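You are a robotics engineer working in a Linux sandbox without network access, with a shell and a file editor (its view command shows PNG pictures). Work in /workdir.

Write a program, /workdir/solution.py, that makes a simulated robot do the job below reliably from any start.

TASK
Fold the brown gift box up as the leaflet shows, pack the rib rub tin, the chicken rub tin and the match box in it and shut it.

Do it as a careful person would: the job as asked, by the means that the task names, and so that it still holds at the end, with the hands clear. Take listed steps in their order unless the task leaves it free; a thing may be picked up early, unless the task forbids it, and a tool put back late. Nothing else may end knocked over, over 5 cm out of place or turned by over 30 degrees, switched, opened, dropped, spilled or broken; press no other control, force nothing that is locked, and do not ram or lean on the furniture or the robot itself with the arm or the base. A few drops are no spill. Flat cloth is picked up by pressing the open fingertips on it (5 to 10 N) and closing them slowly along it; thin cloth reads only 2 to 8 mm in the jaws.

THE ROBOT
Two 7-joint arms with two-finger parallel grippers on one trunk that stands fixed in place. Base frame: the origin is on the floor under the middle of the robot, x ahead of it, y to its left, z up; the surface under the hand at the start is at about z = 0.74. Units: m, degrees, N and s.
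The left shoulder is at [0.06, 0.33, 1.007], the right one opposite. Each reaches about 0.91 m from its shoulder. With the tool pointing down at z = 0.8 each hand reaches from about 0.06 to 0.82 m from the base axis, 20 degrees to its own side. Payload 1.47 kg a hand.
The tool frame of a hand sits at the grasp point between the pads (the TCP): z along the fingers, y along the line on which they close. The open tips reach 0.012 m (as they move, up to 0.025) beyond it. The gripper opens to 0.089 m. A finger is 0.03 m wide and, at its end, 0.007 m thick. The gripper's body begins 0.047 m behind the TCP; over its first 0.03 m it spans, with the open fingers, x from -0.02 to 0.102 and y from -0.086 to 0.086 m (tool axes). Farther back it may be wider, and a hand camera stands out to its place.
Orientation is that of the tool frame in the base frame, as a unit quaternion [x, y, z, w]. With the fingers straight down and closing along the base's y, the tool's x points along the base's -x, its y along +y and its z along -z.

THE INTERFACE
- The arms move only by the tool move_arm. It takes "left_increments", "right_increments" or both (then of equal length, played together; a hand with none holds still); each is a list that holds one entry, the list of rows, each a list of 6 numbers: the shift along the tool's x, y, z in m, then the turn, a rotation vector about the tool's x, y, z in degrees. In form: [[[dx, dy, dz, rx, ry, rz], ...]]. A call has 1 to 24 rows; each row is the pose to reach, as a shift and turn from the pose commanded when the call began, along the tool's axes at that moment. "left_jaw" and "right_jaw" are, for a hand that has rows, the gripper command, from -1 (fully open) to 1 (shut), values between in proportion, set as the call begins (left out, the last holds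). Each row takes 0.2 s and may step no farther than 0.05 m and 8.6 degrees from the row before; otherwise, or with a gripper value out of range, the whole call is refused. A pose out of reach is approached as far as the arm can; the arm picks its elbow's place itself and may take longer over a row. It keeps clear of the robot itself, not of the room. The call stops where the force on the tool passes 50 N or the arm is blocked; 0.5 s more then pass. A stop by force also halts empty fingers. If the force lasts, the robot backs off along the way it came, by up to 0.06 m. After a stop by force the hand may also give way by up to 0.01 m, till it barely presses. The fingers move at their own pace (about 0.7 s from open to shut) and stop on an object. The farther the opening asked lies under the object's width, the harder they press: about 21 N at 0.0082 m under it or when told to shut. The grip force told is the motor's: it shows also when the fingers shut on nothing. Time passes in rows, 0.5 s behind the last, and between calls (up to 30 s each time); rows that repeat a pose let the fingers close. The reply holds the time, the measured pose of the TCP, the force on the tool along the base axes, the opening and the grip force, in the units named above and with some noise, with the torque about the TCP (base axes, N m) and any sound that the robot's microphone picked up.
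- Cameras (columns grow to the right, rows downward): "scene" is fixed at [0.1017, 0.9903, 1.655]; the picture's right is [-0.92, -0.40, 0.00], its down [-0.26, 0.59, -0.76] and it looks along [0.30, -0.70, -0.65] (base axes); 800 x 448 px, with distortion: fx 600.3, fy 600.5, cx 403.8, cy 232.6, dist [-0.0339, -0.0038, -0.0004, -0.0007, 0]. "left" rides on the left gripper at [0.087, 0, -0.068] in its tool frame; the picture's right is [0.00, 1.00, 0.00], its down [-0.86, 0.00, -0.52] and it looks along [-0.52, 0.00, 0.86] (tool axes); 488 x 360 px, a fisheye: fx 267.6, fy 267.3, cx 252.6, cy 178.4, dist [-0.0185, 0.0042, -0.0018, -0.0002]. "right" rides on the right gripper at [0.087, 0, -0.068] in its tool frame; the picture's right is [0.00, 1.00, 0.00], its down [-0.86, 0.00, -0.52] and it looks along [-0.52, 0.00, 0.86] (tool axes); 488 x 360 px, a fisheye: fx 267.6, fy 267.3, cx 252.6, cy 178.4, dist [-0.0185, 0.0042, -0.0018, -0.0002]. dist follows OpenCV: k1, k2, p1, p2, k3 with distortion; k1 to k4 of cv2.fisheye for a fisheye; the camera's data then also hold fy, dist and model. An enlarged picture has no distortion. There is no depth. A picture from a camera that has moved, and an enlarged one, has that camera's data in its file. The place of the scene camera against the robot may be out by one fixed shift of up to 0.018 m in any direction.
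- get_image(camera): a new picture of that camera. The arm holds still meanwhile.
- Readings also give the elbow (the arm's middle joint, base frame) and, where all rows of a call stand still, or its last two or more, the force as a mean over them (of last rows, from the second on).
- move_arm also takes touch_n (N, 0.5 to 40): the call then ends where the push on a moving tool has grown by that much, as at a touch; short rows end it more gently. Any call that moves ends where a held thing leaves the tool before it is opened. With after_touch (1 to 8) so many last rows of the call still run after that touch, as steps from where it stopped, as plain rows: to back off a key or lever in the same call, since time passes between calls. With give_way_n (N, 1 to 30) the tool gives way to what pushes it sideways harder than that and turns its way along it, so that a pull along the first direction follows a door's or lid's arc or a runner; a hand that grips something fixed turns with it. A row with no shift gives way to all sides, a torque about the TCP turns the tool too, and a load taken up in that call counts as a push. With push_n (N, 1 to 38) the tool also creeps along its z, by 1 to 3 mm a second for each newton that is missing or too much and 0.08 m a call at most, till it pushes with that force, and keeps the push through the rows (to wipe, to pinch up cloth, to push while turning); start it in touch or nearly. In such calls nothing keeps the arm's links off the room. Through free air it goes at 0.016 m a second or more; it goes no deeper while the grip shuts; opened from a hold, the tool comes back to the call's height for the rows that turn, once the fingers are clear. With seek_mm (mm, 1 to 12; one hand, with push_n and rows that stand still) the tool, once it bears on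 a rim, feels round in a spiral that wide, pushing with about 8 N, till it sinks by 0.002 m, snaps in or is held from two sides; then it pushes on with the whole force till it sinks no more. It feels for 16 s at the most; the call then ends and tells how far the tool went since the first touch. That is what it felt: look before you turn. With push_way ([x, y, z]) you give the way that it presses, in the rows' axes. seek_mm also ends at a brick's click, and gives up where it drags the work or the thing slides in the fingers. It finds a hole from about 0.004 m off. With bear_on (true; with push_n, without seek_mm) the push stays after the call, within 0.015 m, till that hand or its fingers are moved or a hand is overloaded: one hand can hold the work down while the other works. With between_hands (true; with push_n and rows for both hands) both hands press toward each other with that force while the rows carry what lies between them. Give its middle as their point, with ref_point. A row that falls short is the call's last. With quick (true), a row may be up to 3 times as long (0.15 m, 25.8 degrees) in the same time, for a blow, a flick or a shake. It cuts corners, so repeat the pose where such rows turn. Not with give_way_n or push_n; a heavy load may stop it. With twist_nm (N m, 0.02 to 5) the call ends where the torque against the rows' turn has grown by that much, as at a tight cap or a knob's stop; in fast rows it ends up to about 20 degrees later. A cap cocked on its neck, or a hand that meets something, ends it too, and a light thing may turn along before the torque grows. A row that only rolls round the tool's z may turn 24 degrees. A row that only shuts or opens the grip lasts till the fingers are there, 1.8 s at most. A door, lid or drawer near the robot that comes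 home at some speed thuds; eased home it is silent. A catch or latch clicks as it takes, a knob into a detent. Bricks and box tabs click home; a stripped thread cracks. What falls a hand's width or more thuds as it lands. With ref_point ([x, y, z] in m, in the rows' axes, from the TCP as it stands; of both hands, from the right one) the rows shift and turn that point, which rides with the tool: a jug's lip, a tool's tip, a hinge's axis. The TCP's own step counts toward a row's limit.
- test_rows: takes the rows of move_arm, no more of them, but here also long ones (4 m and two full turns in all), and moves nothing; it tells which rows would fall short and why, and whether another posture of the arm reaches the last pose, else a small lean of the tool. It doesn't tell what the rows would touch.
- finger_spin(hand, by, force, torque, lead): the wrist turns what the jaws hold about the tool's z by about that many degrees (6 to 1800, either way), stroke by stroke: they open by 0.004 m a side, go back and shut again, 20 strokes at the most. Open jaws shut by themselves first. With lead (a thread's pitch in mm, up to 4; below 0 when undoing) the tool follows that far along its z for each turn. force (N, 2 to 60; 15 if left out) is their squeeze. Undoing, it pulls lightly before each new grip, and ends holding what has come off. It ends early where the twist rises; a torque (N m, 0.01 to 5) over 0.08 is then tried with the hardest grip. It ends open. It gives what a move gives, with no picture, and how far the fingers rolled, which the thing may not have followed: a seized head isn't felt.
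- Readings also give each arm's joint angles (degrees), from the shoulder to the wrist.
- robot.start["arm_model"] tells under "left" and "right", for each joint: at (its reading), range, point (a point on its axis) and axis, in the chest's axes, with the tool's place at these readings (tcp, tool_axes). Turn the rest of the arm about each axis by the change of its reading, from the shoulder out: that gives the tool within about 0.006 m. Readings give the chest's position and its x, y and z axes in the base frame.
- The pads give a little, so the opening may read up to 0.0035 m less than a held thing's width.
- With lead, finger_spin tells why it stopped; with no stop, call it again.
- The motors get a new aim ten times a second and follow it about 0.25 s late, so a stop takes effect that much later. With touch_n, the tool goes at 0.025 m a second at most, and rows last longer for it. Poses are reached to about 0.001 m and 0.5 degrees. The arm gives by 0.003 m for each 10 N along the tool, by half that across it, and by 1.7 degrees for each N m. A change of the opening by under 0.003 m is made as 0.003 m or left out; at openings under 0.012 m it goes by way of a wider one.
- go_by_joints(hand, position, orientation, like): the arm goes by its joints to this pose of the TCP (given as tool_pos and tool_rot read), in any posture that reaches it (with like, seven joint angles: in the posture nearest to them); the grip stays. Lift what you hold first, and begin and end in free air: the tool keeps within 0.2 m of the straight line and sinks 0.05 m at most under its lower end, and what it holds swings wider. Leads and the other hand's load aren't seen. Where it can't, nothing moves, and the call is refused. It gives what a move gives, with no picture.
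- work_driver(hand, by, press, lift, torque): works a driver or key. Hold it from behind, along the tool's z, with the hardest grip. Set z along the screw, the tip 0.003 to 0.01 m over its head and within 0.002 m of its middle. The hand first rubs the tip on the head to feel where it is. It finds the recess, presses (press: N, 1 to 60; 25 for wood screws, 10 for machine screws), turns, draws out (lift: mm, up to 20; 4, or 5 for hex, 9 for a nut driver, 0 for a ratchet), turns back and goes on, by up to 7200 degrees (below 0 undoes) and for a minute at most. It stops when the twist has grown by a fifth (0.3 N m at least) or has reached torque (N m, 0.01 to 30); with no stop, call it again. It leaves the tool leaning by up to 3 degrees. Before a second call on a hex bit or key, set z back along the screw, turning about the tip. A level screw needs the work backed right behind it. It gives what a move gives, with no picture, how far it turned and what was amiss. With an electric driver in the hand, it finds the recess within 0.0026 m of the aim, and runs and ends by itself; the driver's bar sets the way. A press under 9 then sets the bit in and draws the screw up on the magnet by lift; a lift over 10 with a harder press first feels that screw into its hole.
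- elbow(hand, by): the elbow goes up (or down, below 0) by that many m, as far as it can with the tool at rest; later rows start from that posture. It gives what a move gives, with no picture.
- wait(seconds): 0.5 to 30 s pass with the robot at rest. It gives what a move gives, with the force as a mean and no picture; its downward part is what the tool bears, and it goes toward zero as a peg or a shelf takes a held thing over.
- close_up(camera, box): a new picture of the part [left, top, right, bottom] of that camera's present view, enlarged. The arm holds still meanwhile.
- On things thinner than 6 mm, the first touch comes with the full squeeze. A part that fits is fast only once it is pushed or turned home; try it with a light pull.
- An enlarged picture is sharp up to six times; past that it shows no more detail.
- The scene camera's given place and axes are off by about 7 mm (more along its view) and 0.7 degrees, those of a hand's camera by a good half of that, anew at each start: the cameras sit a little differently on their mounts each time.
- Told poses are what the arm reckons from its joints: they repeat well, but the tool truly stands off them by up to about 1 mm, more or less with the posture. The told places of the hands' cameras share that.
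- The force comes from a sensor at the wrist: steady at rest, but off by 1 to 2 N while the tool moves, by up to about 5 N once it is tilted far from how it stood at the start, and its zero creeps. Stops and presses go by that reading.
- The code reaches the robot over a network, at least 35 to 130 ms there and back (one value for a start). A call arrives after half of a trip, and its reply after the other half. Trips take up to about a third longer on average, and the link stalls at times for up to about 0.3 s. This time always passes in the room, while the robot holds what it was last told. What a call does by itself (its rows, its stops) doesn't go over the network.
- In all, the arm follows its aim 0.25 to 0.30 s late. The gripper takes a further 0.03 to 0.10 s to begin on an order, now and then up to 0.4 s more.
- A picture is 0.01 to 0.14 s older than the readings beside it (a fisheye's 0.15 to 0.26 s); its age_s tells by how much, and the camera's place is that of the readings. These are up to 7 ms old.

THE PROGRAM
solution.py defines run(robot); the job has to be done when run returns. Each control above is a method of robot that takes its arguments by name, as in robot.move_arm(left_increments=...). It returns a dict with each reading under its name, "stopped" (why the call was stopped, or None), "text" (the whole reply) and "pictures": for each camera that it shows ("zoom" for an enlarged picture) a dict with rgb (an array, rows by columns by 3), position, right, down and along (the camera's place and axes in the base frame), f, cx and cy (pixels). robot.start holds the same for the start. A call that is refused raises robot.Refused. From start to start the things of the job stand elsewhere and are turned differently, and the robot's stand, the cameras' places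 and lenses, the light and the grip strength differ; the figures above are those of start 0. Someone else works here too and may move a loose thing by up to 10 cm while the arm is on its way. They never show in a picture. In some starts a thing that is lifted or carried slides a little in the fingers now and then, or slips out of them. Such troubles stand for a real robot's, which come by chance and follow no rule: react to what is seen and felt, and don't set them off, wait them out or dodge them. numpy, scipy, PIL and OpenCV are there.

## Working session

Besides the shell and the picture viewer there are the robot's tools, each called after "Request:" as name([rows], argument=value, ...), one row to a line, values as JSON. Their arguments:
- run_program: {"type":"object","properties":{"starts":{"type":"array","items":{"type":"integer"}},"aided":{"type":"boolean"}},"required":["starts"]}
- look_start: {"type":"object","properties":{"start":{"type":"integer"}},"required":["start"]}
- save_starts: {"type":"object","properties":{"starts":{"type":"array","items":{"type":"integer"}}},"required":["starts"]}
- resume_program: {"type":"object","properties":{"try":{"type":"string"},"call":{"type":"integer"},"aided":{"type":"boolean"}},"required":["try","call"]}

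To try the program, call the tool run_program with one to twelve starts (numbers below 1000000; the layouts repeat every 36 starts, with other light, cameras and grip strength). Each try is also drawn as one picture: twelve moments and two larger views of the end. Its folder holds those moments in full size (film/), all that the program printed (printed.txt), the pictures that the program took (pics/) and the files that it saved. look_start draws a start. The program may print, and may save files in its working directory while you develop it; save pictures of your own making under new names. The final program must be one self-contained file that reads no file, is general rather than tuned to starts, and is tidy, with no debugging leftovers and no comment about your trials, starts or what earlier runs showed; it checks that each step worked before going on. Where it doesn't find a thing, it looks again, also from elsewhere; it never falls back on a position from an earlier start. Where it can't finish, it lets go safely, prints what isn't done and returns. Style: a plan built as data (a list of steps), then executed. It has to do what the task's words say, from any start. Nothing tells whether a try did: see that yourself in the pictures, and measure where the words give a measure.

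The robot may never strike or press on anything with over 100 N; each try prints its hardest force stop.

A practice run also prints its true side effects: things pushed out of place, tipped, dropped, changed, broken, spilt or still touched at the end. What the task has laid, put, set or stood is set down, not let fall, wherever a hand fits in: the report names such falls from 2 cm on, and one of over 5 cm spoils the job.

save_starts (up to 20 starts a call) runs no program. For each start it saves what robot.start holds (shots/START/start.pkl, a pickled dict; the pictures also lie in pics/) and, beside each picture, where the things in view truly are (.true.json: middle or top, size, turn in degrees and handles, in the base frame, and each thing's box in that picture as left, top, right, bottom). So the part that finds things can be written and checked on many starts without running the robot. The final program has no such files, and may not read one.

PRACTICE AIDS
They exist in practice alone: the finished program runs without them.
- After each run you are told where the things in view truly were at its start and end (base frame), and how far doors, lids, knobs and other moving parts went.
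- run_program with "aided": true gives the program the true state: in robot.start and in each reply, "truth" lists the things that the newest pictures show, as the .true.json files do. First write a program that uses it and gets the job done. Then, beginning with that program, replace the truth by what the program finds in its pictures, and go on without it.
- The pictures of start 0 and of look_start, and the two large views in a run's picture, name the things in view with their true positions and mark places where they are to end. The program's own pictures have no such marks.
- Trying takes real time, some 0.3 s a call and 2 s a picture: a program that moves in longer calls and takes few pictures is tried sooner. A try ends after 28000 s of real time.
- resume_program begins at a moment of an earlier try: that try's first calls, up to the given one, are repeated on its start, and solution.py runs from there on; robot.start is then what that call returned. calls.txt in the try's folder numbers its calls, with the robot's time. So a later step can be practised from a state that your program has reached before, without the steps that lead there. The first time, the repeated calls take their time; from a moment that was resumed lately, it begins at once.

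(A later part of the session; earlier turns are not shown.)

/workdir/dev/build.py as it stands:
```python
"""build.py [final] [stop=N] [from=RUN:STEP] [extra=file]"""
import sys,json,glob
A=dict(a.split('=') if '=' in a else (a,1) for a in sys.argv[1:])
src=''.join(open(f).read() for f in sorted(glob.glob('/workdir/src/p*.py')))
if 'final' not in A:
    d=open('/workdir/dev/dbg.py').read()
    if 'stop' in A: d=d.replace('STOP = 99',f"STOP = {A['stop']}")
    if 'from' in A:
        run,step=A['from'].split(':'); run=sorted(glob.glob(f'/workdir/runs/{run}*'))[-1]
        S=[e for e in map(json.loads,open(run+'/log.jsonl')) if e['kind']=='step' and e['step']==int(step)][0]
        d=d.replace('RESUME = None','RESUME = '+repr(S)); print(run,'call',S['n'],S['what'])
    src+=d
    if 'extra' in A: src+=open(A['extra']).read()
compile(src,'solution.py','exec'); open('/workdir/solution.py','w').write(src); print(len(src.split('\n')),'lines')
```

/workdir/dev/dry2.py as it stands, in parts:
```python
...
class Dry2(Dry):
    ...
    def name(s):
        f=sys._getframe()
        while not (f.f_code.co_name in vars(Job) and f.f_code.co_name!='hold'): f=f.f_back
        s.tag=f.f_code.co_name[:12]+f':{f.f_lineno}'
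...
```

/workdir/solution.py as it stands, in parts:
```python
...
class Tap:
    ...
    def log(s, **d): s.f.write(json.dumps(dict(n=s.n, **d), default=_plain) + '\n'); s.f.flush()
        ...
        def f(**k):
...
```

Request:
run_program(starts=[177,178,183,190], aided=true)

```text
start 177: the program ran to its end; ended at 14 s after 18 calls; force stops 0; side effects: none; picture: runs/072_start177/film.png
truly, at the start (base frame, m): brown gift box middle [0.479, 0.104, 0.741], turned -100.0 degrees; rib rub tin middle [0.508, -0.349, 0.748], turned 159.0 degrees; brown gift box inside top [0.483, 0.103, 0.743], turned -100.0 degrees; chicken rub tin middle [0.773, -0.156, 0.748], turned 118.0 degrees; match box middle [0.74, 0.345, 0.748], turned 96.0 degrees; brown gift box left outer wall middle [0.505, 0.246, 0.741], turned to 0.0 degrees (shut 90.0, open 0.0); brown gift box left wall top middle [0.512, 0.285, 0.741], turned to 0.0 degrees (shut 90.0, open 0.0); brown gift box left front ear middle [0.403, 0.255, 0.741], turned to -0.0 degrees (shut 90.0, open 0.0); brown gift box left inner wall middle [0.519, 0.324, 0.741], turned to 0.0 degrees (shut 90.0, open 0.0); brown gift box left back ear middle [0.603, 0.218, 0.741], turned to 0.0 degrees (shut 90.0, open 0.0); brown gift box front wall middle [0.378, 0.122, 0.741], turned to 0.0 degrees (shut 90.0, open 0.0); brown gift box right inner wall middle [0.439, -0.117, 0.741], turned to 0.0 degrees (shut 90.0, open 0.0); brown gift box right wall top middle [0.446, -0.078, 0.741], turned to 0.0 degrees (shut 90.0, open 0.0); brown gift box right outer wall middle [0.453, -0.039, 0.741], turned to -0.0 degrees (shut 90.0, open 0.0); brown gift box back wall middle [0.581, 0.085,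 0.741], turned to -0.0 degrees (shut 90.0, open 0.0); brown gift box right back ear middle [0.555, -0.047, 0.741], turned to 0.0 degrees (shut 90.0, open 0.0)
truly, at the end (base frame, m): brown gift box middle [0.479, 0.104, 0.741], turned -100.0 degrees; rib rub tin middle [0.508, -0.349, 0.748], turned 159.0 degrees; brown gift box inside top [0.483, 0.103, 0.743], turned -100.0 degrees; chicken rub tin middle [0.773, -0.156, 0.748], turned 118.0 degrees; match box middle [0.74, 0.345, 0.748], turned 96.0 degrees; brown gift box left inner wall middle [0.519, 0.324, 0.741], turned to 0.0 degrees (shut 90.0, open 0.0); brown gift box left wall top middle [0.512, 0.285, 0.741], turned to 0.0 degrees (shut 90.0, open 0.0); brown gift box left outer wall middle [0.505, 0.246, 0.741], turned to 0.0 degrees (shut 90.0, open 0.0); brown gift box left back ear middle [0.603, 0.218, 0.741], turned to 0.0 degrees (shut 90.0, open 0.0); brown gift box left front ear middle [0.403, 0.255, 0.741], turned to -0.0 degrees (shut 90.0, open 0.0); brown gift box right inner wall middle [0.439, -0.117, 0.741], turned to 0.0 degrees (shut 90.0, open 0.0); brown gift box left lid wing middle [0.703, 0.19, 0.741], turned to 0.0 degrees (shut 90.0, open 0.0); brown gift box back wall middle [0.581, 0.085, 0.741], turned to -0.0 degrees (shut 90.0, open 0.0); brown gift box front wall middle [0.378, 0.122, 0.741], turned to 0.0 degrees (shut 90.0, open 0.0); brown gift box right wall top middle [0.446, -0.078, 0.741], turned to 0.0 degrees (shut 90.0, open 0.0); brown gift box right back ear middle [0.555, -0.047, 0.741], turned to 0.0 degrees (shut 90.0, open 0.0)
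truly, parts that move: brown gift box left outer wall turns from 90 (shut) to 0 (open) degrees: 0 at the start, 0 to 0 on the way, 0 at the end; brown gift box left wall top turns from 90 (shut) to 0 (open) degrees: 0 at the start, 0 to 0 on the way, 0 at the end; brown gift box left front ear turns from 90 (shut) to 0 (open) degrees: -0 at the start, -0 to -0 on the way, -0 at the end; brown gift box left inner wall turns from 90 (shut) to 0 (open) degrees: 0 at the start, 0 to 0 on the way, 0 at the end; brown gift box left back ear turns from 90 (shut) to 0 (open) degrees: 0 at the start, 0 to 0 on the way, 0 at the end; brown gift box front wall turns from 90 (shut) to 0 (open) degrees: 0 at the start, 0 to 0 on the way, 0 at the end; brown gift box right inner wall turns from 90 (shut) to 0 (open) degrees: 0 at the start, 0 to 0 on the way, 0 at the end; brown gift box right wall top turns from 90 (shut) to 0 (open) degrees: 0 at the start, 0 to 0 on the way, 0 at the end
end 13.4

start 178: the program ran to its end; ended at 14 s after 18 calls; force stops 0; side effects: none; picture: runs/072_start178/film.png
truly, at the start (base frame, m): brown gift box middle [0.441, 0.02, 0.741], turned 159.0 degrees; rib rub tin middle [0.298, -0.416, 0.748], turned -151.0 degrees; brown gift box inside top [0.439, 0.016, 0.743], turned 159.0 degrees; chicken rub tin middle [0.54, -0.464, 0.748], turned -118.0 degrees; match box middle [0.401, 0.269, 0.748], turned 171.0 degrees; brown gift box front wall middle [0.477, 0.116, 0.741], turned to 0.0 degrees (shut 90.0, open 0.0); brown gift box right front ear middle [0.35, 0.162, 0.741], turned to -0.0 degrees (shut 90.0, open 0.0); brown gift box left lid wing middle [0.485, -0.216, 0.741], turned to 0.0 degrees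 (shut 90.0, open 0.0); brown gift box right outer wall middle [0.305, 0.071, 0.741], turned to -0.0 degrees (shut 90.0, open 0.0); brown gift box tuck flap middle [0.335, -0.263, 0.741], turned to -0.0 degrees (shut 90.0, open 0.0); brown gift box left front ear middle [0.603, 0.068, 0.741], turned to -0.0 degrees (shut 90.0, open 0.0); brown gift box right wall top middle [0.268, 0.085, 0.741], turned to 0.0 degrees (shut 90.0, open 0.0); brown gift box lid middle [0.369, -0.172, 0.741], turned to 0.0 degrees (shut 90.0, open 0.0); brown gift box left outer wall middle [0.576, -0.031, 0.741], turned to 0.0 degrees (shut 90.0, open 0.0); brown gift box back wall middle [0.404, -0.077, 0.741], turned to -0.0 degrees (shut 90.0, open 0.0); brown gift box right inner wall middle [0.231, 0.098, 0.741], turned to 0.0 degrees (shut 90.0, open 0.0)
truly, at the end (base frame, m): brown gift box middle [0.441, 0.02, 0.741], turned 159.0 degrees; rib rub tin middle [0.298, -0.416, 0.748], turned -151.0 degrees; brown gift box inside top [0.439, 0.016, 0.743], turned 159.0 degrees; chicken rub tin middle [0.54, -0.464, 0.748], turned -118.0 degrees; match box middle [0.401, 0.269, 0.748], turned 171.0 degrees; brown gift box left lid wing middle [0.485, -0.216, 0.741], turned to 0.0 degrees (shut 90.0, open 0.0); brown gift box tuck flap middle [0.335, -0.263, 0.741], turned to -0.0 degrees (shut 90.0, open 0.0); brown gift box left back ear middle [0.531, -0.123, 0.741], turned to 0.0 degrees (shut 90.0, open 0.0); brown gift box front wall middle [0.477, 0.116, 0.741], turned to 0.0 degrees (shut 90.0, open 0.0); brown gift box lid middle [0.369, -0.172, 0.741], turned to 0.0 degrees (shut 90.0, open 0.0); brown gift box right front ear middle [0.35, 0.162, 0.741], turned to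 -0.0 degrees (shut 90.0, open 0.0); brown gift box left front ear middle [0.603, 0.068, 0.741], turned to -0.0 degrees (shut 90.0, open 0.0); brown gift box back wall middle [0.404, -0.077, 0.741], turned to -0.0 degrees (shut 90.0, open 0.0)
truly, parts that move: brown gift box front wall turns from 90 (shut) to 0 (open) degrees: 0 at the start, 0 to 0 on the way, 0 at the end; brown gift box right front ear turns from 90 (shut) to 0 (open) degrees: -0 at the start, -0 to -0 on the way, -0 at the end; brown gift box left lid wing turns from 90 (shut) to 0 (open) degrees: 0 at the start, 0 to 0 on the way, 0 at the end; brown gift box right outer wall turns from 90 (shut) to 0 (open) degrees: -0 at the start, -0 to -0 on the way, -0 at the end; brown gift box tuck flap turns from 90 (shut) to 0 (open) degrees: -0 at the start, -0 to -0 on the way, -0 at the end; brown gift box left front ear turns from 90 (shut) to 0 (open) degrees: -0 at the start, -0 to -0 on the way, -0 at the end; brown gift box right wall top turns from 90 (shut) to 0 (open) degrees: 0 at the start, 0 to 0 on the way, 0 at the end; brown gift box lid turns from 90 (shut) to 0 (open) degrees: 0 at the start, 0 to 0 on the way, 0 at the end
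end 13.5

start 183: the program ran to its end; ended at 14 s after 18 calls; force stops 0; side effects: none; picture: runs/072_start183/film.png
truly, at the start (base frame, m): brown gift box middle [0.422, -0.059, 0.741], turned -87.0 degrees; rib rub tin middle [0.383, -0.409, 0.748], turned -69.0 degrees; brown gift box inside top [0.426, -0.059, 0.743], turned -87.0 degrees; chicken rub tin middle [0.543, -0.552, 0.748], turned 22.0 degrees; match box middle [0.578, 0.212, 0.748], turned -114.0 degrees; brown gift box back wall middle [0.525, -0.054, 0.741], turned to -0.0 degrees (shut 90.0, open 0.0); brown gift box right inner wall middle [0.434, -0.283, 0.741], turned to 0.0 degrees (shut 90.0, open 0.0); brown gift box left back ear middle [0.517, 0.081, 0.741], turned to 0.0 degrees (shut 90.0, open 0.0); brown gift box left outer wall middle [0.415, 0.086, 0.741], turned to 0.0 degrees (shut 90.0, open 0.0); brown gift box right wall top middle [0.432, -0.244, 0.741], turned to 0.0 degrees (shut 90.0, open 0.0); brown gift box left wall top middle [0.413, 0.126, 0.741], turned to 0.0 degrees (shut 90.0, open 0.0); brown gift box right outer wall middle [0.43, -0.204, 0.741], turned to -0.0 degrees (shut 90.0, open 0.0); brown gift box front wall middle [0.32, -0.064, 0.741], turned to 0.0 degrees (shut 90.0, open 0.0); brown gift box left front ear middle [0.314, 0.071, 0.741], turned to -0.0 degrees (shut 90.0, open 0.0); brown gift box lid middle [0.627, -0.048, 0.741], turned to -0.0 degrees (shut 90.0, open 0.0); brown gift box left inner wall middle [0.411, 0.165, 0.741], turned to 0.0 degrees (shut 90.0, open 0.0)
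truly, at the end (base frame, m): brown gift box middle [0.422, -0.059, 0.741], turned -87.0 degrees; rib rub tin middle [0.383, -0.409, 0.748], turned -69.0 degrees; brown gift box inside top [0.426, -0.059, 0.743], turned -87.0 degrees; chicken rub tin middle [0.543, -0.552, 0.748], turned 22.0 degrees; match box middle [0.578, 0.212, 0.748], turned -114.0 degrees; brown gift box right inner wall middle [0.434, -0.283, 0.741], turned to 0.0 degrees (shut 90.0, open 0.0); brown gift box right wall top middle [0.432, -0.244, 0.741], turned to 0.0 degrees (shut 90.0, open 0.0); brown gift box right back ear middle [0.531, -0.189, 0.741], turned to 0.0 degrees (shut 90.0, open 0.0); brown gift box right outer wall middle [0.43, -0.204, 0.741], turned to -0.0 degrees (shut 90.0, open 0.0); brown gift box right lid wing middle [0.634, -0.173, 0.741], turned to 0.0 degrees (shut 90.0, open 0.0); brown gift box left inner wall middle [0.411, 0.165, 0.741], turned to 0.0 degrees (shut 90.0, open 0.0); brown gift box left wall top middle [0.413, 0.126, 0.741], turned to 0.0 degrees (shut 90.0, open 0.0); brown gift box right front ear middle [0.328, -0.199, 0.741], turned to -0.0 degrees (shut 90.0, open 0.0); brown gift box left back ear middle [0.517, 0.081, 0.741], turned to 0.0 degrees (shut 90.0, open 0.0); brown gift box left outer wall middle [0.415, 0.086, 0.741], turned to 0.0 degrees (shut 90.0, open 0.0); brown gift box left lid wing middle [0.621, 0.076, 0.741], turned to 0.0 degrees (shut 90.0, open 0.0)
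truly, parts that move: brown gift box back wall turns from 90 (shut) to 0 (open) degrees: -0 at the start, -0 to -0 on the way, -0 at the end; brown gift box right inner wall turns from 90 (shut) to 0 (open) degrees: 0 at the start, 0 to 0 on the way, 0 at the end; brown gift box left back ear turns from 90 (shut) to 0 (open) degrees: 0 at the start, 0 to 0 on the way, 0 at the end; brown gift box left outer wall turns from 90 (shut) to 0 (open) degrees: 0 at the start, 0 to 0 on the way, 0 at the end; brown gift box right wall top turns from 90 (shut) to 0 (open) degrees: 0 at the start, 0 to 0 on the way, 0 at the end; brown gift box left wall top turns from 90 (shut) to 0 (open) degrees: 0 at the start, 0 to 0 on the way, 0 at the end; brown gift box right outer wall turns from 90 (shut) to 0 (open) degrees: -0 at the start, -0 to -0 on the way, -0 at the end; brown gift box front wall turns from 90 (shut) to 0 (open) degrees: 0 at the start, 0 to 0 on the way, 0 at the end
end 14.0

start 190: the program ran to its end; ended at 15 s after 18 calls; force stops 0; side effects: none; picture: runs/072_start190/film.png
truly, at the start (base frame, m): brown gift box middle [0.587, -0.16, 0.741], turned -21.0 degrees; rib rub tin middle [0.502, -0.477, 0.748], turned 155.0 degrees; brown gift box inside top [0.589, -0.156, 0.743], turned -21.0 degrees; chicken rub tin middle [0.769, -0.372, 0.748], turned 4.0 degrees; match box middle [0.463, 0.185, 0.748], turned -96.0 degrees; brown gift box left back ear middle [0.497, -0.017, 0.741], turned to 0.0 degrees (shut 90.0, open 0.0); brown gift box left lid wing middle [0.543, 0.076, 0.741], turned to 0.0 degrees (shut 90.0, open 0.0); brown gift box left wall top middle [0.414, -0.095, 0.741], turned to 0.0 degrees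 (shut 90.0, open 0.0); brown gift box left inner wall middle [0.378, -0.081, 0.741], turned to 0.0 degrees (shut 90.0, open 0.0); brown gift box left outer wall middle [0.452, -0.109, 0.741], turned to -0.0 degrees (shut 90.0, open 0.0); brown gift box left front ear middle [0.425, -0.208, 0.741], turned to -0.0 degrees (shut 90.0, open 0.0); brown gift box back wall middle [0.624, -0.063, 0.741], turned to -0.0 degrees (shut 90.0, open 0.0); brown gift box lid middle [0.659, 0.032, 0.741], turned to 0.0 degrees (shut 90.0, open 0.0); brown gift box front wall middle [0.551, -0.256, 0.741], turned to 0.0 degrees (shut 90.0, open 0.0); brown gift box tuck flap middle [0.694, 0.123, 0.741], turned to -0.0 degrees (shut 90.0, open 0.0); brown gift box right front ear middle [0.678, -0.303, 0.741], turned to -0.0 degrees (shut 90.0, open 0.0)
truly, at the end (base frame, m): brown gift box middle [0.587, -0.16, 0.741], turned -21.0 degrees; rib rub tin middle [0.502, -0.477, 0.748], turned 155.0 degrees; brown gift box inside top [0.589, -0.156, 0.743], turned -21.0 degrees; chicken rub tin middle [0.769, -0.372, 0.748], turned 4.0 degrees; match box middle [0.463, 0.185, 0.748], turned -96.0 degrees; brown gift box front wall middle [0.551, -0.256, 0.741], turned to 0.0 degrees (shut 90.0, open 0.0); brown gift box left front ear middle [0.425, -0.208, 0.741], turned to -0.0 degrees (shut 90.0, open 0.0); brown gift box right front ear middle [0.678, -0.303, 0.741], turned to -0.0 degrees (shut 90.0, open 0.0); brown gift box left outer wall middle [0.452, -0.109, 0.741], turned to -0.0 degrees (shut 90.0, open 0.0); brown gift box right outer wall middle [0.723, -0.211, 0.741], turned to 0.0 degrees (shut 90.0, open 0.0); brown gift box left lid wing middle [0.543, 0.076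, 0.741], turned to 0.0 degrees (shut 90.0, open 0.0); brown gift box left wall top middle [0.414, -0.095, 0.741], turned to 0.0 degrees (shut 90.0, open 0.0); brown gift box right wall top middle [0.761, -0.225, 0.741], turned to 0.0 degrees (shut 90.0, open 0.0); brown gift box tuck flap middle [0.694, 0.123, 0.741], turned to -0.0 degrees (shut 90.0, open 0.0); brown gift box back wall middle [0.624, -0.063, 0.741], turned to -0.0 degrees (shut 90.0, open 0.0); brown gift box left inner wall middle [0.378, -0.081, 0.741], turned to 0.0 degrees (shut 90.0, open 0.0)
truly, parts that move: brown gift box left back ear turns from 90 (shut) to 0 (open) degrees: 0 at the start, 0 to 0 on the way, 0 at the end; brown gift box left lid wing turns from 90 (shut) to 0 (open) degrees: 0 at the start, 0 to 0 on the way, 0 at the end; brown gift box left wall top turns from 90 (shut) to 0 (open) degrees: 0 at the start, 0 to 0 on the way, 0 at the end; brown gift box left inner wall turns from 90 (shut) to 0 (open) degrees: 0 at the start, 0 to 0 on the way, 0 at the end; brown gift box left outer wall turns from 90 (shut) to 0 (open) degrees: -0 at the start, -0 to -0 on the way, -0 at the end; brown gift box left front ear turns from 90 (shut) to 0 (open) degrees: -0 at the start, -0 to -0 on the way, -0 at the end; brown gift box back wall turns from 90 (shut) to 0 (open) degrees: -0 at the start, -0 to -0 on the way, -0 at the end; brown gift box lid turns from 90 (shut) to 0 (open) degrees: 0 at the start, 0 to 0 on the way, 0 at the end
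end 14.3
```

```bash
cd /workdir && for n in 177 178 183 190; do python3 dev/rep.py 072_start$n 0 1 | tail -n +3 | cut -c1-110; done; python3 - <<'EOF'
import json,glob,numpy as np
for d in sorted(glob.glob('/workdir/runs/072_*')):
    L=[json.loads(l) for l in open(d+'/log.jsonl')]
    e=L[-1]; q=np.array([f['r'][h+'_joint angles'] for f in L if f['kind']=='call' and f['call']=='move_arm' for h in ('left','right')])
    print(d[-3:],round(e['edge'],3),np.round(e['box']['c'][:2],3),round(np.degrees(np.arctan2(e['box']['R'][1][0],e['box']['R'][0][0])),1),'wrist',q[:,6].min(),q[:,6].max())
EOF
awk 'length>120{print FILENAME": "FNR}' src/*.py; python3 dev/build.py final; cp -r src /tmp/src_ctx13c; python3 -m pyflakes solution.py 2>&1 | head; grep -n -i -E "truth|open\(|debug|start [0-9]|trial|run [0-9]" solution.py
```

```text
  #1 2s look_round:830 l e=[0, 1, 0] 0.0 F=[0, 0, 0] o=88.8 r e=[0, 2, 0] 0.2 F=[0, 0, 0] o=88.8 q=[60, -7, -5
  #2 3s look_round:833 l e=[0, 0, 0] 0.2 F=[0, 0, 0] o=88.8 q=[59, -7, -55, 103, -6, 81, -175]  | 
  #3 4s look_round:833 r e=[0, 0, 0] 0.0 F=[0, 0, 0] o=88.8 q=[60, -7, -56, 102, -6, 82, -175]  | 
  #18 rrt [203, 0] at [508, -349] err [0, 0] -0
  #18 crt [148, 1] at [770, -156] err [-3, 0] 0
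  #18 mb [151, 2] at [737, 345] err [-3, 0] 1
## 1 end t=13 n=18
  #1 2s look_round:830 l e=[0, -1, 0] 0.2 F=[0, 0, 0] o=88.7 q=[60, -7, -56, 102, -6, 82, -175] r e=[1, 0, 0] 
  #2 3s look_round:833 l e=[0, -1, 0] 0.0 F=[0, 0, 0] o=88.7 q=[60, -7, -56, 102, -6, 82, -175]  | 
  #3 4s look_round:833 r e=[0, 0, 0] 0.2 F=[0, 0, 0] o=88.7 q=[59, -7, -55, 103, -6, 81, -175]  | 
  #18 rrt [156, 0] at [300, -415] err [2, 1] -0
  #18 crt [137, 0] at [541, -463] err [1, 1] -0
  #18 mb [180, 0] at [402, 269] err [1, 0] -0
## 1 end t=14 n=18
  #1 2s look_round:830 l e=[-1, -1, 0] 0.2 F=[0, 0, 0] o=88.8 q=[60, -7, -57, 102, -6, 82, -176] r e=[0, 0, 0]
  #2 3s look_round:833 l e=[0, 0, 0] 0.2 F=[0, 0, 0] o=88.8 q=[60, -7, -57, 102, -6, 82, -176]  | 
  #3 5s look_round:833 r e=[0, 0, 0] 0.1 F=[0, 0, 0] o=88.8 q=[59, -7, -55, 103, -6, 81, -175]  | 
  #18 rrt [163, 0] at [385, -410] err [2, -1] 1
  #18 crt [116, 0] at [545, -551] err [2, 1] 0
  #18 mb [178, 0] at [577, 211] err [-1, -1] 0
## 1 end t=14 n=18
  #1 2s look_round:830 l e=[0, 1, 0] 0.2 F=[0, 0, 0] o=88.8 q=[61, -7, -57, 102, -6, 82, -175] r e=[0, -1, 0] 
  #2 3s look_round:833 l e=[0, 1, 0] 0.0 F=[0, 0, 0] o=88.8 q=[61, -7, -57, 102, -6, 82, -175]  | 
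  #3 5s look_round:833 r e=[0, 0, 0] 0.1 F=[0, 0, 0] o=88.8 q=[59, -7, -56, 102, -6, 82, -175]  | 
  #18 rrt [149, 0] at [502, -477] err [0, 0] -0
  #18 crt [157, 0] at [767, -372] err [-2, 0] 0
  #18 mb [161, 0] at [463, 186] err [0, 1] -0
## 1 end t=14 n=18
177 0.371 [0.478 0.103] -100.2 wrist -175.4 92.1
178 0.223 [0.442 0.02 ] 159.5 wrist -175.3 92.4
183 0.321 [ 0.423 -0.06 ] -86.8 wrist -175.6 92.5
190 0.37 [ 0.586 -0.159] -20.6 wrist -175.3 92.1
1532 lines
python3.13: No module named pyflakes
```

```bash
cd /workdir && python3 - <<'EOF'
import ast,re,collections
s=open('solution.py').read(); t=ast.parse(s)
used=collections.Counter()
for n in ast.walk(t):
    if isinstance(n,ast.Name) and isinstance(n.ctx,ast.Load): used[n.id]+=1
    if isinstance(n,ast.Attribute) and isinstance(n.ctx,ast.Load): used[n.attr]+=1
for n in ast.walk(t):
    if isinstance(n,(ast.FunctionDef,ast.ClassDef)) and not used[n.name] and not n.name.startswith('__'): print('unused def',n.name)
    if isinstance(n,ast.alias) and not used[(n.asname or n.name)]: print('unused import',n.name)
    if isinstance(n,ast.FunctionDef):
        loads={m.id for m in ast.walk(n) if isinstance(m,ast.Name) and isinstance(m.ctx,ast.Load)}
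        stores={m.id for m in ast.walk(n) if isinstance(m,ast.Name) and isinstance(m.ctx,ast.Store)}|{a.arg for a in n.args.args}
        if stores-loads-{'_','self'}: print('unused local',n.name,stores-loads-{'_','self'})
for n in t.body:
    if isinstance(n,ast.Assign):
        for m in ast.walk(n.targets[0]):
            if isinstance(m,ast.Name) and not used[m.id]: print('unused const',m.id)
print([k for k in re.findall(r"^    '([a-z ]+)': \(-?\d+, -?\d+, -?\d+, \d+, -?\d+, \d+, -?\d+\)",s,re.M) if s.count(f"'{k}'")<2])
EOF
md5sum solution.py; cp solution.py /tmp/final_v1.py
```

```text
[]
190ad6eaa53630169cf6590845b38247  solution.py
```

Request:
run_program(starts=[200,201,202,203,204,205,206,207,208,209,210,211])

```text
start 200: the program ran to its end; ended at 585 s after 344 calls; force stops 0; side effects: none; picture: runs/073_start200/film.png
truly, at the start (base frame, m): brown gift box middle [0.524, -0.086, 0.741], turned -69.0 degrees; rib rub tin middle [0.479, -0.416, 0.748], turned -34.0 degrees; brown gift box inside top [0.528, -0.085, 0.743], turned -69.0 degrees; chicken rub tin middle [0.677, -0.383, 0.748], turned -3.0 degrees; match box middle [0.565, 0.23, 0.748], turned -167.0 degrees; brown gift box right front ear middle [0.478, -0.249, 0.741], turned to -0.0 degrees (shut 90.0, open 0.0); brown gift box left front ear middle [0.381, 0.004, 0.741], turned to -0.0 degrees (shut 90.0, open 0.0); brown gift box left outer wall middle [0.473, 0.049, 0.741], turned to 0.0 degrees (shut 90.0, open 0.0); brown gift box left wall top middle [0.459, 0.087, 0.741], turned to 0.0 degrees (shut 90.0, open 0.0); brown gift box right inner wall middle [0.604, -0.295, 0.741], turned to 0.0 degrees (shut 90.0, open 0.0); brown gift box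 left inner wall middle [0.444, 0.123, 0.741], turned to 0.0 degrees (shut 90.0, open 0.0); brown gift box right wall top middle [0.59, -0.259, 0.741], turned to 0.0 degrees (shut 90.0, open 0.0); brown gift box right outer wall middle [0.576, -0.222, 0.741], turned to -0.0 degrees (shut 90.0, open 0.0); brown gift box front wall middle [0.428, -0.123, 0.741], turned to 0.0 degrees (shut 90.0, open 0.0); brown gift box left back ear middle [0.571, 0.076, 0.741], turned to 0.0 degrees (shut 90.0, open 0.0); brown gift box back wall middle [0.621, -0.049, 0.741], turned to -0.0 degrees (shut 90.0, open 0.0)
truly, at the end (base frame, m): brown gift box right wall top middle [0.476, -0.105, 0.815], turned to 87.6 degrees (shut 90.0, open 0.0); brown gift box left wall top middle [0.476, 0.105, 0.815], turned to 87.4 degrees (shut 90.0, open 0.0); brown gift box right lid wing middle [0.476, -0.097, 0.786], turned to 89.2 degrees (shut 90.0, open 0.0); brown gift box right outer wall middle [0.476, -0.109, 0.778], turned to 89.6 degrees (shut 90.0, open 0.0); brown gift box left lid wing middle [0.476, 0.097, 0.786], turned to 89.2 degrees (shut 90.0, open 0.0); brown gift box left outer wall middle [0.476, 0.108, 0.778], turned to 89.6 degrees (shut 90.0, open 0.0); brown gift box right inner wall middle [0.476, -0.101, 0.779], turned to 91.8 degrees (shut 90.0, open 0.0); brown gift box tuck flap middle [0.412, 0.0, 0.779], turned to 89.8 degrees (shut 90.0, open 0.0); brown gift box front wall middle [0.409, 0.0, 0.778], turned to 89.3 degrees (shut 90.0, open 0.0); brown gift box lid middle [0.477, 0.0, 0.814], turned to 89.8 degrees (shut 90.0, open 0.0); brown gift box back wall middle [0.542, 0.0, 0.778], turned to 91.0 degrees (shut 90.0, open 0.0)
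truly, parts that move: brown gift box right front ear turns from 90 (shut) to 0 (open) degrees: -0 at the start, -1 to 172 on the way, 89.6 at the end; brown gift box left front ear turns from 90 (shut) to 0 (open) degrees: -0 at the start, -1 to 172 on the way, 89.6 at the end; brown gift box left outer wall turns from 90 (shut) to 0 (open) degrees: 0 at the start, 0 to 90.3 on the way, 89.6 at the end; brown gift box left wall top turns from 90 (shut) to 0 (open) degrees: 0 at the start, 0 to 99.5 on the way, 87.4 at the end; brown gift box right inner wall turns from 90 (shut) to 0 (open) degrees: 0 at the start, 0 to 108.6 on the way, 91.8 at the end; brown gift box left inner wall turns from 90 (shut) to 0 (open) degrees: 0 at the start, 0 to 108.7 on the way, 92.1 at the end; brown gift box right wall top turns from 90 (shut) to 0 (open) degrees: 0 at the start, 0 to 99.9 on the way, 87.6 at the end; brown gift box right outer wall turns from 90 (shut) to 0 (open) degrees: -0 at the start, -0 to 90.3 on the way, 89.6 at the end
The box is folded, packed and shut.

start 201: the program ran to its end; ended at 592 s after 337 calls; force stops 0; side effects: none; picture: runs/073_start201/film.png
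truly, at the start (base frame, m): brown gift box middle [0.413, -0.058, 0.741], turned -71.0 degrees; rib rub tin middle [0.401, -0.45, 0.748], turned -87.0 degrees; brown gift box inside top [0.417, -0.057, 0.743], turned -71.0 degrees; chicken rub tin middle [0.671, -0.283, 0.748], turned -127.0 degrees; match box middle [0.427, 0.243, 0.748], turned 161.0 degrees; brown gift box right inner wall middle [0.488, -0.269, 0.741], turned to 0.0 degrees (shut 90.0, open 0.0); brown gift box back wall middle [0.511, -0.024, 0.741], turned to -0.0 degrees (shut 90.0, open 0.0); brown gift box left back ear middle [0.464, 0.103, 0.741], turned to 0.0 degrees (shut 90.0, open 0.0); brown gift box right wall top middle [0.475, -0.232, 0.741], turned to 0.0 degrees (shut 90.0, open 0.0); brown gift box left outer wall middle [0.365, 0.079, 0.741], turned to 0.0 degrees (shut 90.0, open 0.0); brown gift box left wall top middle [0.352, 0.116, 0.741], turned to 0.0 degrees (shut 90.0, open 0.0); brown gift box left lid wing middle [0.565, 0.128, 0.741], turned to 0.0 degrees (shut 90.0, open 0.0); brown gift box lid middle [0.606, 0.01, 0.741], turned to -0.0 degrees (shut 90.0, open 0.0); brown gift box right outer wall middle [0.461, -0.195, 0.741], turned to -0.0 degrees (shut 90.0, open 0.0); brown gift box left inner wall middle [0.339, 0.153, 0.741], turned to 0.0 degrees (shut 90.0, open 0.0); brown gift box right front ear middle [0.362, -0.219, 0.741], turned to -0.0 degrees (shut 90.0, open 0.0)
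truly, at the end (base frame, m): brown gift box right wall top middle [0.474, -0.107, 0.815], turned to 86.3 degrees (shut 90.0, open 0.0); brown gift box left wall top middle [0.476, 0.104, 0.815], turned to 88.7 degrees (shut 90.0, open 0.0); brown gift box right lid wing middle [0.474, -0.099, 0.786], turned to 89.2 degrees (shut 90.0, open 0.0); brown gift box right outer wall middle [0.474, -0.11, 0.778], turned to 89.6 degrees (shut 90.0, open 0.0); brown gift box left lid wing middle [0.476, 0.096, 0.786], turned to 89.2 degrees (shut 90.0, open 0.0); brown gift box left outer wall middle [0.476, 0.107, 0.778], turned to 89.6 degrees (shut 90.0, open 0.0); brown gift box right inner wall middle [0.474, -0.103, 0.779], turned to 93.1 degrees (shut 90.0, open 0.0); brown gift box left inner wall middle [0.476, 0.1, 0.779], turned to 90.8 degrees (shut 90.0, open 0.0); brown gift box tuck flap middle [0.411, -0.001, 0.78], turned to 89.9 degrees (shut 90.0, open 0.0); brown gift box front wall middle [0.408, -0.001, 0.778], turned to 89.3 degrees (shut 90.0, open 0.0); brown gift box lid middle [0.475, -0.001, 0.814], turned to 89.8 degrees (shut 90.0, open 0.0); brown gift box back wall middle [0.541, -0.002, 0.778], turned to 91.0 degrees (shut 90.0, open 0.0)
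truly, parts that move: brown gift box right inner wall turns from 90 (shut) to 0 (open) degrees: 0 at the start, 0 to 109.4 on the way, 93.1 at the end; brown gift box back wall turns from 90 (shut) to 0 (open) degrees: -0 at the start, -0 to 91.1 on the way, 91 at the end; brown gift box left back ear turns from 90 (shut) to 0 (open) degrees: 0 at the start, -3.8 to 163.9 on the way, 89.6 at the end; brown gift box right wall top turns from 90 (shut) to 0 (open) degrees: 0 at the start, 0 to 99.7 on the way, 86.3 at the end; brown gift box left outer wall turns from 90 (shut) to 0 (open) degrees: 0 at the start, 0 to 90.3 on the way, 89.6 at the end; brown gift box left wall top turns from 90 (shut) to 0 (open) degrees: 0 at the start, 0 to 99.3 on the way, 88.7 at the end; brown gift box left lid wing turns from 90 (shut) to 0 (open) degrees: 0 at the start, -0.2 to 163.5 on the way, 89.2 at the end; brown gift box lid turns from 90 (shut) to 0 (open) degrees: -0 at the start, -5.3 to 89.8 on the way, 89.8 at the end
The box is folded, packed and shut.

start 202: the program ran to its end; ended at 596 s after 364 calls; force stops 0; side effects: none; picture: runs/073_start202/film.png
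truly, at the start (base frame, m): brown gift box middle [0.417, -0.032, 0.741], turned -104.0 degrees; rib rub tin middle [0.526, -0.417, 0.748], turned -156.0 degrees; brown gift box inside top [0.421, -0.033, 0.743], turned -104.0 degrees; chicken rub tin middle [0.509, -0.301, 0.748], turned -83.0 degrees; match box middle [0.38, 0.461, 0.748], turned -128.0 degrees; brown gift box right wall top middle [0.374, -0.212, 0.741], turned to 0.0 degrees (shut 90.0, open 0.0); brown gift box right outer wall middle [0.383, -0.173, 0.741], turned to -0.0 degrees (shut 90.0, open 0.0); brown gift box right inner wall middle [0.365, -0.25, 0.741], turned to 0.0 degrees (shut 90.0, open 0.0); brown gift box right back ear middle [0.484, -0.187, 0.741], turned to 0.0 degrees (shut 90.0, open 0.0); brown gift box left front ear middle [0.35, 0.123, 0.741], turned to -0.0 degrees (shut 90.0, open 0.0); brown gift box left outer wall middle [0.451, 0.109, 0.741], turned to 0.0 degrees (shut 90.0, open 0.0); brown gift box left wall top middle [0.461, 0.148, 0.741], turned to 0.0 degrees (shut 90.0, open 0.0); brown gift box front wall middle [0.317, -0.008, 0.741], turned to 0.0 degrees (shut 90.0, open 0.0); brown gift box right front ear middle [0.287, -0.14, 0.741], turned to -0.0 degrees (shut 90.0, open 0.0); brown gift box left inner wall middle [0.47, 0.186, 0.741], turned to 0.0 degrees (shut 90.0, open 0.0); brown gift box right lid wing middle [0.587, -0.201, 0.741], turned to 0.0 degrees (shut 90.0, open 0.0)
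truly, at the end (base frame, m): brown gift box right wall top middle [0.474, -0.105, 0.815], turned to 87.1 degrees (shut 90.0, open 0.0); brown gift box left wall top middle [0.475, 0.105, 0.815], turned to 87.3 degrees (shut 90.0, open 0.0); brown gift box right outer wall middle [0.474, -0.108, 0.778], turned to 89.6 degrees (shut 90.0, open 0.0); brown gift box right lid wing middle [0.474, -0.097, 0.786], turned to 89.2 degrees (shut 90.0, open 0.0); brown gift box left outer wall middle [0.475, 0.109, 0.778], turned to 89.6 degrees (shut 90.0, open 0.0); brown gift box left lid wing middle [0.476, 0.097, 0.786], turned to 89.2 degrees (shut 90.0, open 0.0); brown gift box right inner wall middle [0.474, -0.101, 0.779], turned to 92.3 degrees (shut 90.0, open 0.0); brown gift box left inner wall middle [0.475, 0.101, 0.779], turned to 92.1 degrees (shut 90.0, open 0.0); brown gift box front wall middle [0.408, 0.0, 0.778], turned to 89.3 degrees (shut 90.0, open 0.0); brown gift box tuck flap middle [0.411, 0.0, 0.779], turned to 89.6 degrees (shut 90.0, open 0.0); brown gift box lid middle [0.475, 0.0, 0.813], turned to 90.0 degrees (shut 90.0, open 0.0)
truly, parts that move: brown gift box right wall top turns from 90 (shut) to 0 (open) degrees: 0 at the start, 0 to 99.6 on the way, 87.1 at the end; brown gift box right outer wall turns from 90 (shut) to 0 (open) degrees: -0 at the start, -0 to 90.3 on the way, 89.6 at the end; brown gift box right inner wall turns from 90 (shut) to 0 (open) degrees: 0 at the start, 0 to 109.5 on the way, 92.3 at the end; brown gift box right back ear turns from 90 (shut) to 0 (open) degrees: 0 at the start, -1 to 170.1 on the way, 89.6 at the end; brown gift box left front ear turns from 90 (shut) to 0 (open) degrees: -0 at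 the start, -1 to 172 on the way, 89.6 at the end; brown gift box left outer wall turns from 90 (shut) to 0 (open) degrees: 0 at the start, 0 to 90.3 on the way, 89.6 at the end; brown gift box left wall top turns from 90 (shut) to 0 (open) degrees: 0 at the start, 0 to 99.6 on the way, 87.3 at the end; brown gift box front wall turns from 90 (shut) to 0 (open) degrees: 0 at the start, 0 to 91.3 on the way, 89.3 at the end
Could not bring the blank to the table's edge: a finger came down on the chicken rub tin.
Could not pack the rib rub tin: the right hand lost its hold.
The box is folded, packed and shut.

start 203: the program ran to its end; ended at 754 s after 450 calls; force stops 0; side effects: none; picture: runs/073_start203/film.png
truly, at the start (base frame, m): brown gift box middle [0.551, 0.004, 0.741], turned 137.0 degrees; rib rub tin middle [0.335, -0.396, 0.748], turned 179.0 degrees; brown gift box inside top [0.548, 0.001, 0.743], turned 137.0 degrees; chicken rub tin middle [0.619, -0.294, 0.748], turned -10.0 degrees; match box middle [0.414, 0.338, 0.748], turned -72.0 degrees; brown gift box right wall top middle [0.416, 0.131, 0.741], turned to 0.0 degrees (shut 90.0, open 0.0); brown gift box right inner wall middle [0.388, 0.157, 0.741], turned to 0.0 degrees (shut 90.0, open 0.0); brown gift box right outer wall middle [0.445, 0.103, 0.741], turned to 0.0 degrees (shut 90.0, open 0.0); brown gift box right front ear middle [0.522, 0.171, 0.741], turned to -0.0 degrees (shut 90.0, open 0.0); brown gift box right back ear middle [0.383, 0.022, 0.741], turned to 0.0 degrees (shut 90.0, open 0.0); brown gift box front wall middle [0.621, 0.079, 0.741], turned to 0.0 degrees (shut 90.0, open 0.0); brown gift box tuck flap middle [0.344,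 -0.216, 0.741], turned to -0.0 degrees (shut 90.0, open 0.0); brown gift box lid middle [0.411, -0.145, 0.741], turned to 0.0 degrees (shut 90.0, open 0.0); brown gift box back wall middle [0.48, -0.071, 0.741], turned to -0.0 degrees (shut 90.0, open 0.0); brown gift box left lid wing middle [0.501, -0.231, 0.741], turned to 0.0 degrees (shut 90.0, open 0.0); brown gift box right lid wing middle [0.32, -0.06, 0.741], turned to 0.0 degrees (shut 90.0, open 0.0)
truly, at the end (base frame, m): brown gift box left wall top middle [0.475, 0.106, 0.815], turned to 87.2 degrees (shut 90.0, open 0.0); brown gift box right wall top middle [0.477, -0.105, 0.815], turned to 88.5 degrees (shut 90.0, open 0.0); brown gift box left outer wall middle [0.475, 0.109, 0.778], turned to 89.6 degrees (shut 90.0, open 0.0); brown gift box left lid wing middle [0.476, 0.098, 0.786], turned to 89.2 degrees (shut 90.0, open 0.0); brown gift box right outer wall middle [0.477, -0.108, 0.778], turned to 89.6 degrees (shut 90.0, open 0.0); brown gift box right lid wing middle [0.477, -0.097, 0.786], turned to 89.2 degrees (shut 90.0, open 0.0); brown gift box left inner wall middle [0.475, 0.102, 0.779], turned to 92.2 degrees (shut 90.0, open 0.0); brown gift box right inner wall middle [0.477, -0.101, 0.779], turned to 91.0 degrees (shut 90.0, open 0.0); brown gift box front wall middle [0.409, 0.0, 0.778], turned to 89.3 degrees (shut 90.0, open 0.0); brown gift box lid middle [0.476, 0.001, 0.813], turned to 90.1 degrees (shut 90.0, open 0.0); brown gift box back wall middle [0.542, 0.001, 0.778], turned to 91.0 degrees (shut 90.0, open 0.0)
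truly, parts that move: brown gift box right wall top turns from 90 (shut) to 0 (open) degrees: 0 at the start, 0 to 99.6 on the way, 88.5 at the end; brown gift box right inner wall turns from 90 (shut) to 0 (open) degrees: 0 at the start, 0 to 109.2 on the way, 91 at the end; brown gift box right outer wall turns from 90 (shut) to 0 (open) degrees: 0 at the start, -0.2 to 90.3 on the way, 89.6 at the end; brown gift box right front ear turns from 90 (shut) to 0 (open) degrees: -0 at the start, -1 to 172 on the way, 89.6 at the end; brown gift box right back ear turns from 90 (shut) to 0 (open) degrees: 0 at the start, -1.1 to 171.9 on the way, 89.6 at the end; brown gift box front wall turns from 90 (shut) to 0 (open) degrees: 0 at the start, 0 to 91 on the way, 89.3 at the end; brown gift box tuck flap turns from 90 (shut) to 0 (open) degrees: -0 at the start, -0.5 to 108.9 on the way, 89.5 at the end; brown gift box lid turns from 90 (shut) to 0 (open) degrees: 0 at the start, -5.9 to 90.1 on the way, 90.1 at the end
Could not pack the rib rub tin: a finger came down on the rib rub tin.
The box is folded, packed and shut.

start 204: the program ran to its end; ended at 752 s after 445 calls; force stops 0; side effects: none; picture: runs/073_start204/film.png
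truly, at the start (base frame, m): brown gift box middle [0.532, -0.052, 0.741], turned 39.0 degrees; rib rub tin middle [0.346, -0.455, 0.748], turned 62.0 degrees; brown gift box inside top [0.529, -0.049, 0.743], turned 39.0 degrees; chicken rub tin middle [0.493, -0.351, 0.748], turned 49.0 degrees; match box middle [0.608, 0.35, 0.748], turned 173.0 degrees; brown gift box lid middle [0.403, 0.107, 0.741], turned to 0.0 degrees (shut 90.0, open 0.0); brown gift box right lid wing middle [0.499, 0.186, 0.741], turned to 0.0 degrees (shut 90.0, open 0.0); brown gift box back wall middle [0.467, 0.028, 0.741], turned to -0.0 degrees (shut 90.0, open 0.0); brown gift box tuck flap middle [0.341, 0.183, 0.741], turned to -0.0 degrees (shut 90.0, open 0.0); brown gift box right back ear middle [0.573, 0.112, 0.741], turned to 0.0 degrees (shut 90.0, open 0.0); brown gift box left inner wall middle [0.358, -0.193, 0.741], turned to 0.0 degrees (shut 90.0, open 0.0); brown gift box left wall top middle [0.388, -0.168, 0.741], turned to 0.0 degrees (shut 90.0, open 0.0); brown gift box left outer wall middle [0.419, -0.143, 0.741], turned to 0.0 degrees (shut 90.0, open 0.0); brown gift box left front ear middle [0.491, -0.216, 0.741], turned to -0.0 degrees (shut 90.0, open 0.0); brown gift box left lid wing middle [0.306, 0.029, 0.741], turned to 0.0 degrees (shut 90.0, open 0.0); brown gift box left back ear middle [0.363, -0.058, 0.741], turned to 0.0 degrees (shut 90.0, open 0.0)
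truly, at the end (base frame, m): brown gift box left wall top middle [0.474, 0.105, 0.815], turned to 87.8 degrees (shut 90.0, open 0.0); brown gift box right wall top middle [0.475, -0.105, 0.815], turned to 87.0 degrees (shut 90.0, open 0.0); brown gift box left lid wing middle [0.475, 0.097, 0.786], turned to 89.2 degrees (shut 90.0, open 0.0); brown gift box left outer wall middle [0.474, 0.108, 0.778], turned to 89.6 degrees (shut 90.0, open 0.0); brown gift box right lid wing middle [0.475, -0.097, 0.786], turned to 89.2 degrees (shut 90.0, open 0.0); brown gift box right outer wall middle [0.475, -0.109, 0.778], turned to 89.6 degrees (shut 90.0, open 0.0); brown gift box left inner wall middle [0.474, 0.101, 0.779], turned to 91.6 degrees (shut 90.0, open 0.0); brown gift box front wall middle [0.408, 0.0, 0.778], turned to 89.3 degrees (shut 90.0, open 0.0); brown gift box lid middle [0.475, 0.0, 0.814], turned to 89.8 degrees (shut 90.0, open 0.0); brown gift box back wall middle [0.54, 0.0, 0.778], turned to 91.0 degrees (shut 90.0, open 0.0)
truly, parts that move: brown gift box lid turns from 90 (shut) to 0 (open) degrees: 0 at the start, -5.7 to 89.8 on the way, 89.8 at the end; brown gift box right lid wing turns from 90 (shut) to 0 (open) degrees: 0 at the start, 0 to 168.9 on the way, 89.2 at the end; brown gift box back wall turns from 90 (shut) to 0 (open) degrees: -0 at the start, -0 to 91.1 on the way, 91 at the end; brown gift box tuck flap turns from 90 (shut) to 0 (open) degrees: -0 at the start, -1.7 to 107 on the way, 89.8 at the end; brown gift box right back ear turns from 90 (shut) to 0 (open) degrees: 0 at the start, -1 to 169 on the way, 89.6 at the end; brown gift box left inner wall turns from 90 (shut) to 0 (open) degrees: 0 at the start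, 0 to 109.6 on the way, 91.6 at the end; brown gift box left wall top turns from 90 (shut) to 0 (open) degrees: 0 at the start, -0.1 to 99.7 on the way, 87.8 at the end; brown gift box left outer wall turns from 90 (shut) to 0 (open) degrees: 0 at the start, -0.2 to 90.3 on the way, 89.6 at the end
Could not raise the back wall: the left hand did not get hold of the lid's wing.
The box is folded, packed and shut.

start 205: the program ran to its end; ended at 572 s after 345 calls; force stops 0; side effects: none; picture: runs/073_start205/film.png
truly, at the start (base frame, m): brown gift box middle [0.52, 0.1, 0.741], turned -128.0 degrees; rib rub tin middle [0.463, -0.275, 0.748], turned 100.0 degrees; brown gift box inside top [0.523, 0.097, 0.743], turned -128.0 degrees; chicken rub tin middle [0.706, -0.289, 0.748], turned 141.0 degrees; match box middle [0.619, 0.46, 0.748], turned 145.0 degrees; brown gift box right inner wall middle [0.381, -0.076, 0.741], turned to 0.0 degrees (shut 90.0, open 0.0); brown gift box right back ear middle [0.516, -0.069, 0.741], turned to 0.0 degrees (shut 90.0, open 0.0); brown gift box right wall top middle [0.405, -0.045, 0.741], turned to 0.0 degrees (shut 90.0, open 0.0); brown gift box right outer wall middle [0.43, -0.014, 0.741], turned to -0.0 degrees (shut 90.0, open 0.0); brown gift box right lid wing middle [0.603, -0.125, 0.741], turned to 0.0 degrees (shut 90.0, open 0.0); brown gift box right front ear middle [0.356, 0.057, 0.741], turned to -0.0 degrees (shut 90.0, open 0.0); brown gift box back wall middle [0.601, 0.036, 0.741], turned to -0.0 degrees (shut 90.0, open 0.0); brown gift box lid middle [0.68, -0.027, 0.741], turned to -0.0 degrees (shut 90.0, open 0.0); brown gift box front wall middle [0.44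, 0.164, 0.741], turned to 0.0 degrees (shut 90.0, open 0.0); brown gift box left front ear middle [0.524, 0.269, 0.741], turned to -0.0 degrees (shut 90.0, open 0.0); brown gift box tuck flap middle [0.757, -0.088, 0.741], turned to -0.0 degrees (shut 90.0, open 0.0)
truly, at the end (base frame, m): brown gift box left wall top middle [0.476, 0.106, 0.815], turned to 88.0 degrees (shut 90.0, open 0.0); brown gift box right wall top middle [0.478, -0.105, 0.815], turned to 87.0 degrees (shut 90.0, open 0.0); brown gift box left outer wall middle [0.476, 0.109, 0.778], turned to 89.6 degrees (shut 90.0, open 0.0); brown gift box left lid wing middle [0.477, 0.098, 0.786], turned to 89.2 degrees (shut 90.0, open 0.0); brown gift box right outer wall middle [0.478, -0.108, 0.778], turned to 89.6 degrees (shut 90.0, open 0.0); brown gift box right lid wing middle [0.478, -0.097, 0.786], turned to 89.2 degrees (shut 90.0, open 0.0); brown gift box left inner wall middle [0.476, 0.102, 0.779], turned to 91.5 degrees (shut 90.0, open 0.0); brown gift box right inner wall middle [0.478, -0.101, 0.779], turned to 92.5 degrees (shut 90.0, open 0.0); brown gift box front wall middle [0.41, 0.0, 0.778], turned to 89.3 degrees (shut 90.0, open 0.0); brown gift box lid middle [0.478, 0.0, 0.813], turned to 90.0 degrees (shut 90.0, open 0.0); brown gift box back wall middle [0.543, 0.001, 0.778], turned to 91.0 degrees (shut 90.0, open 0.0)
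truly, parts that move: brown gift box right inner wall turns from 90 (shut) to 0 (open) degrees: 0 at the start, 0 to 108.7 on the way, 92.5 at the end; brown gift box right back ear turns from 90 (shut) to 0 (open) degrees: 0 at the start, -1 to 167.7 on the way, 89.6 at the end; brown gift box right wall top turns from 90 (shut) to 0 (open) degrees: 0 at the start, 0 to 99.8 on the way, 87 at the end; brown gift box right outer wall turns from 90 (shut) to 0 (open) degrees: -0 at the start, -0 to 90.3 on the way, 89.6 at the end; brown gift box right lid wing turns from 90 (shut) to 0 (open) degrees: 0 at the start, 0 to 167.8 on the way, 89.2 at the end; brown gift box right front ear turns from 90 (shut) to 0 (open) degrees: -0 at the start, -1 to 172 on the way, 89.6 at the end; brown gift box back wall turns from 90 (shut) to 0 (open) degrees: -0 at the start, -0 to 91.1 on the way, 91 at the end; brown gift box lid turns from 90 (shut) to 0 (open) degrees: -0 at the start, -6.3 to 90 on the way, 90 at the end
The box is folded, packed and shut.

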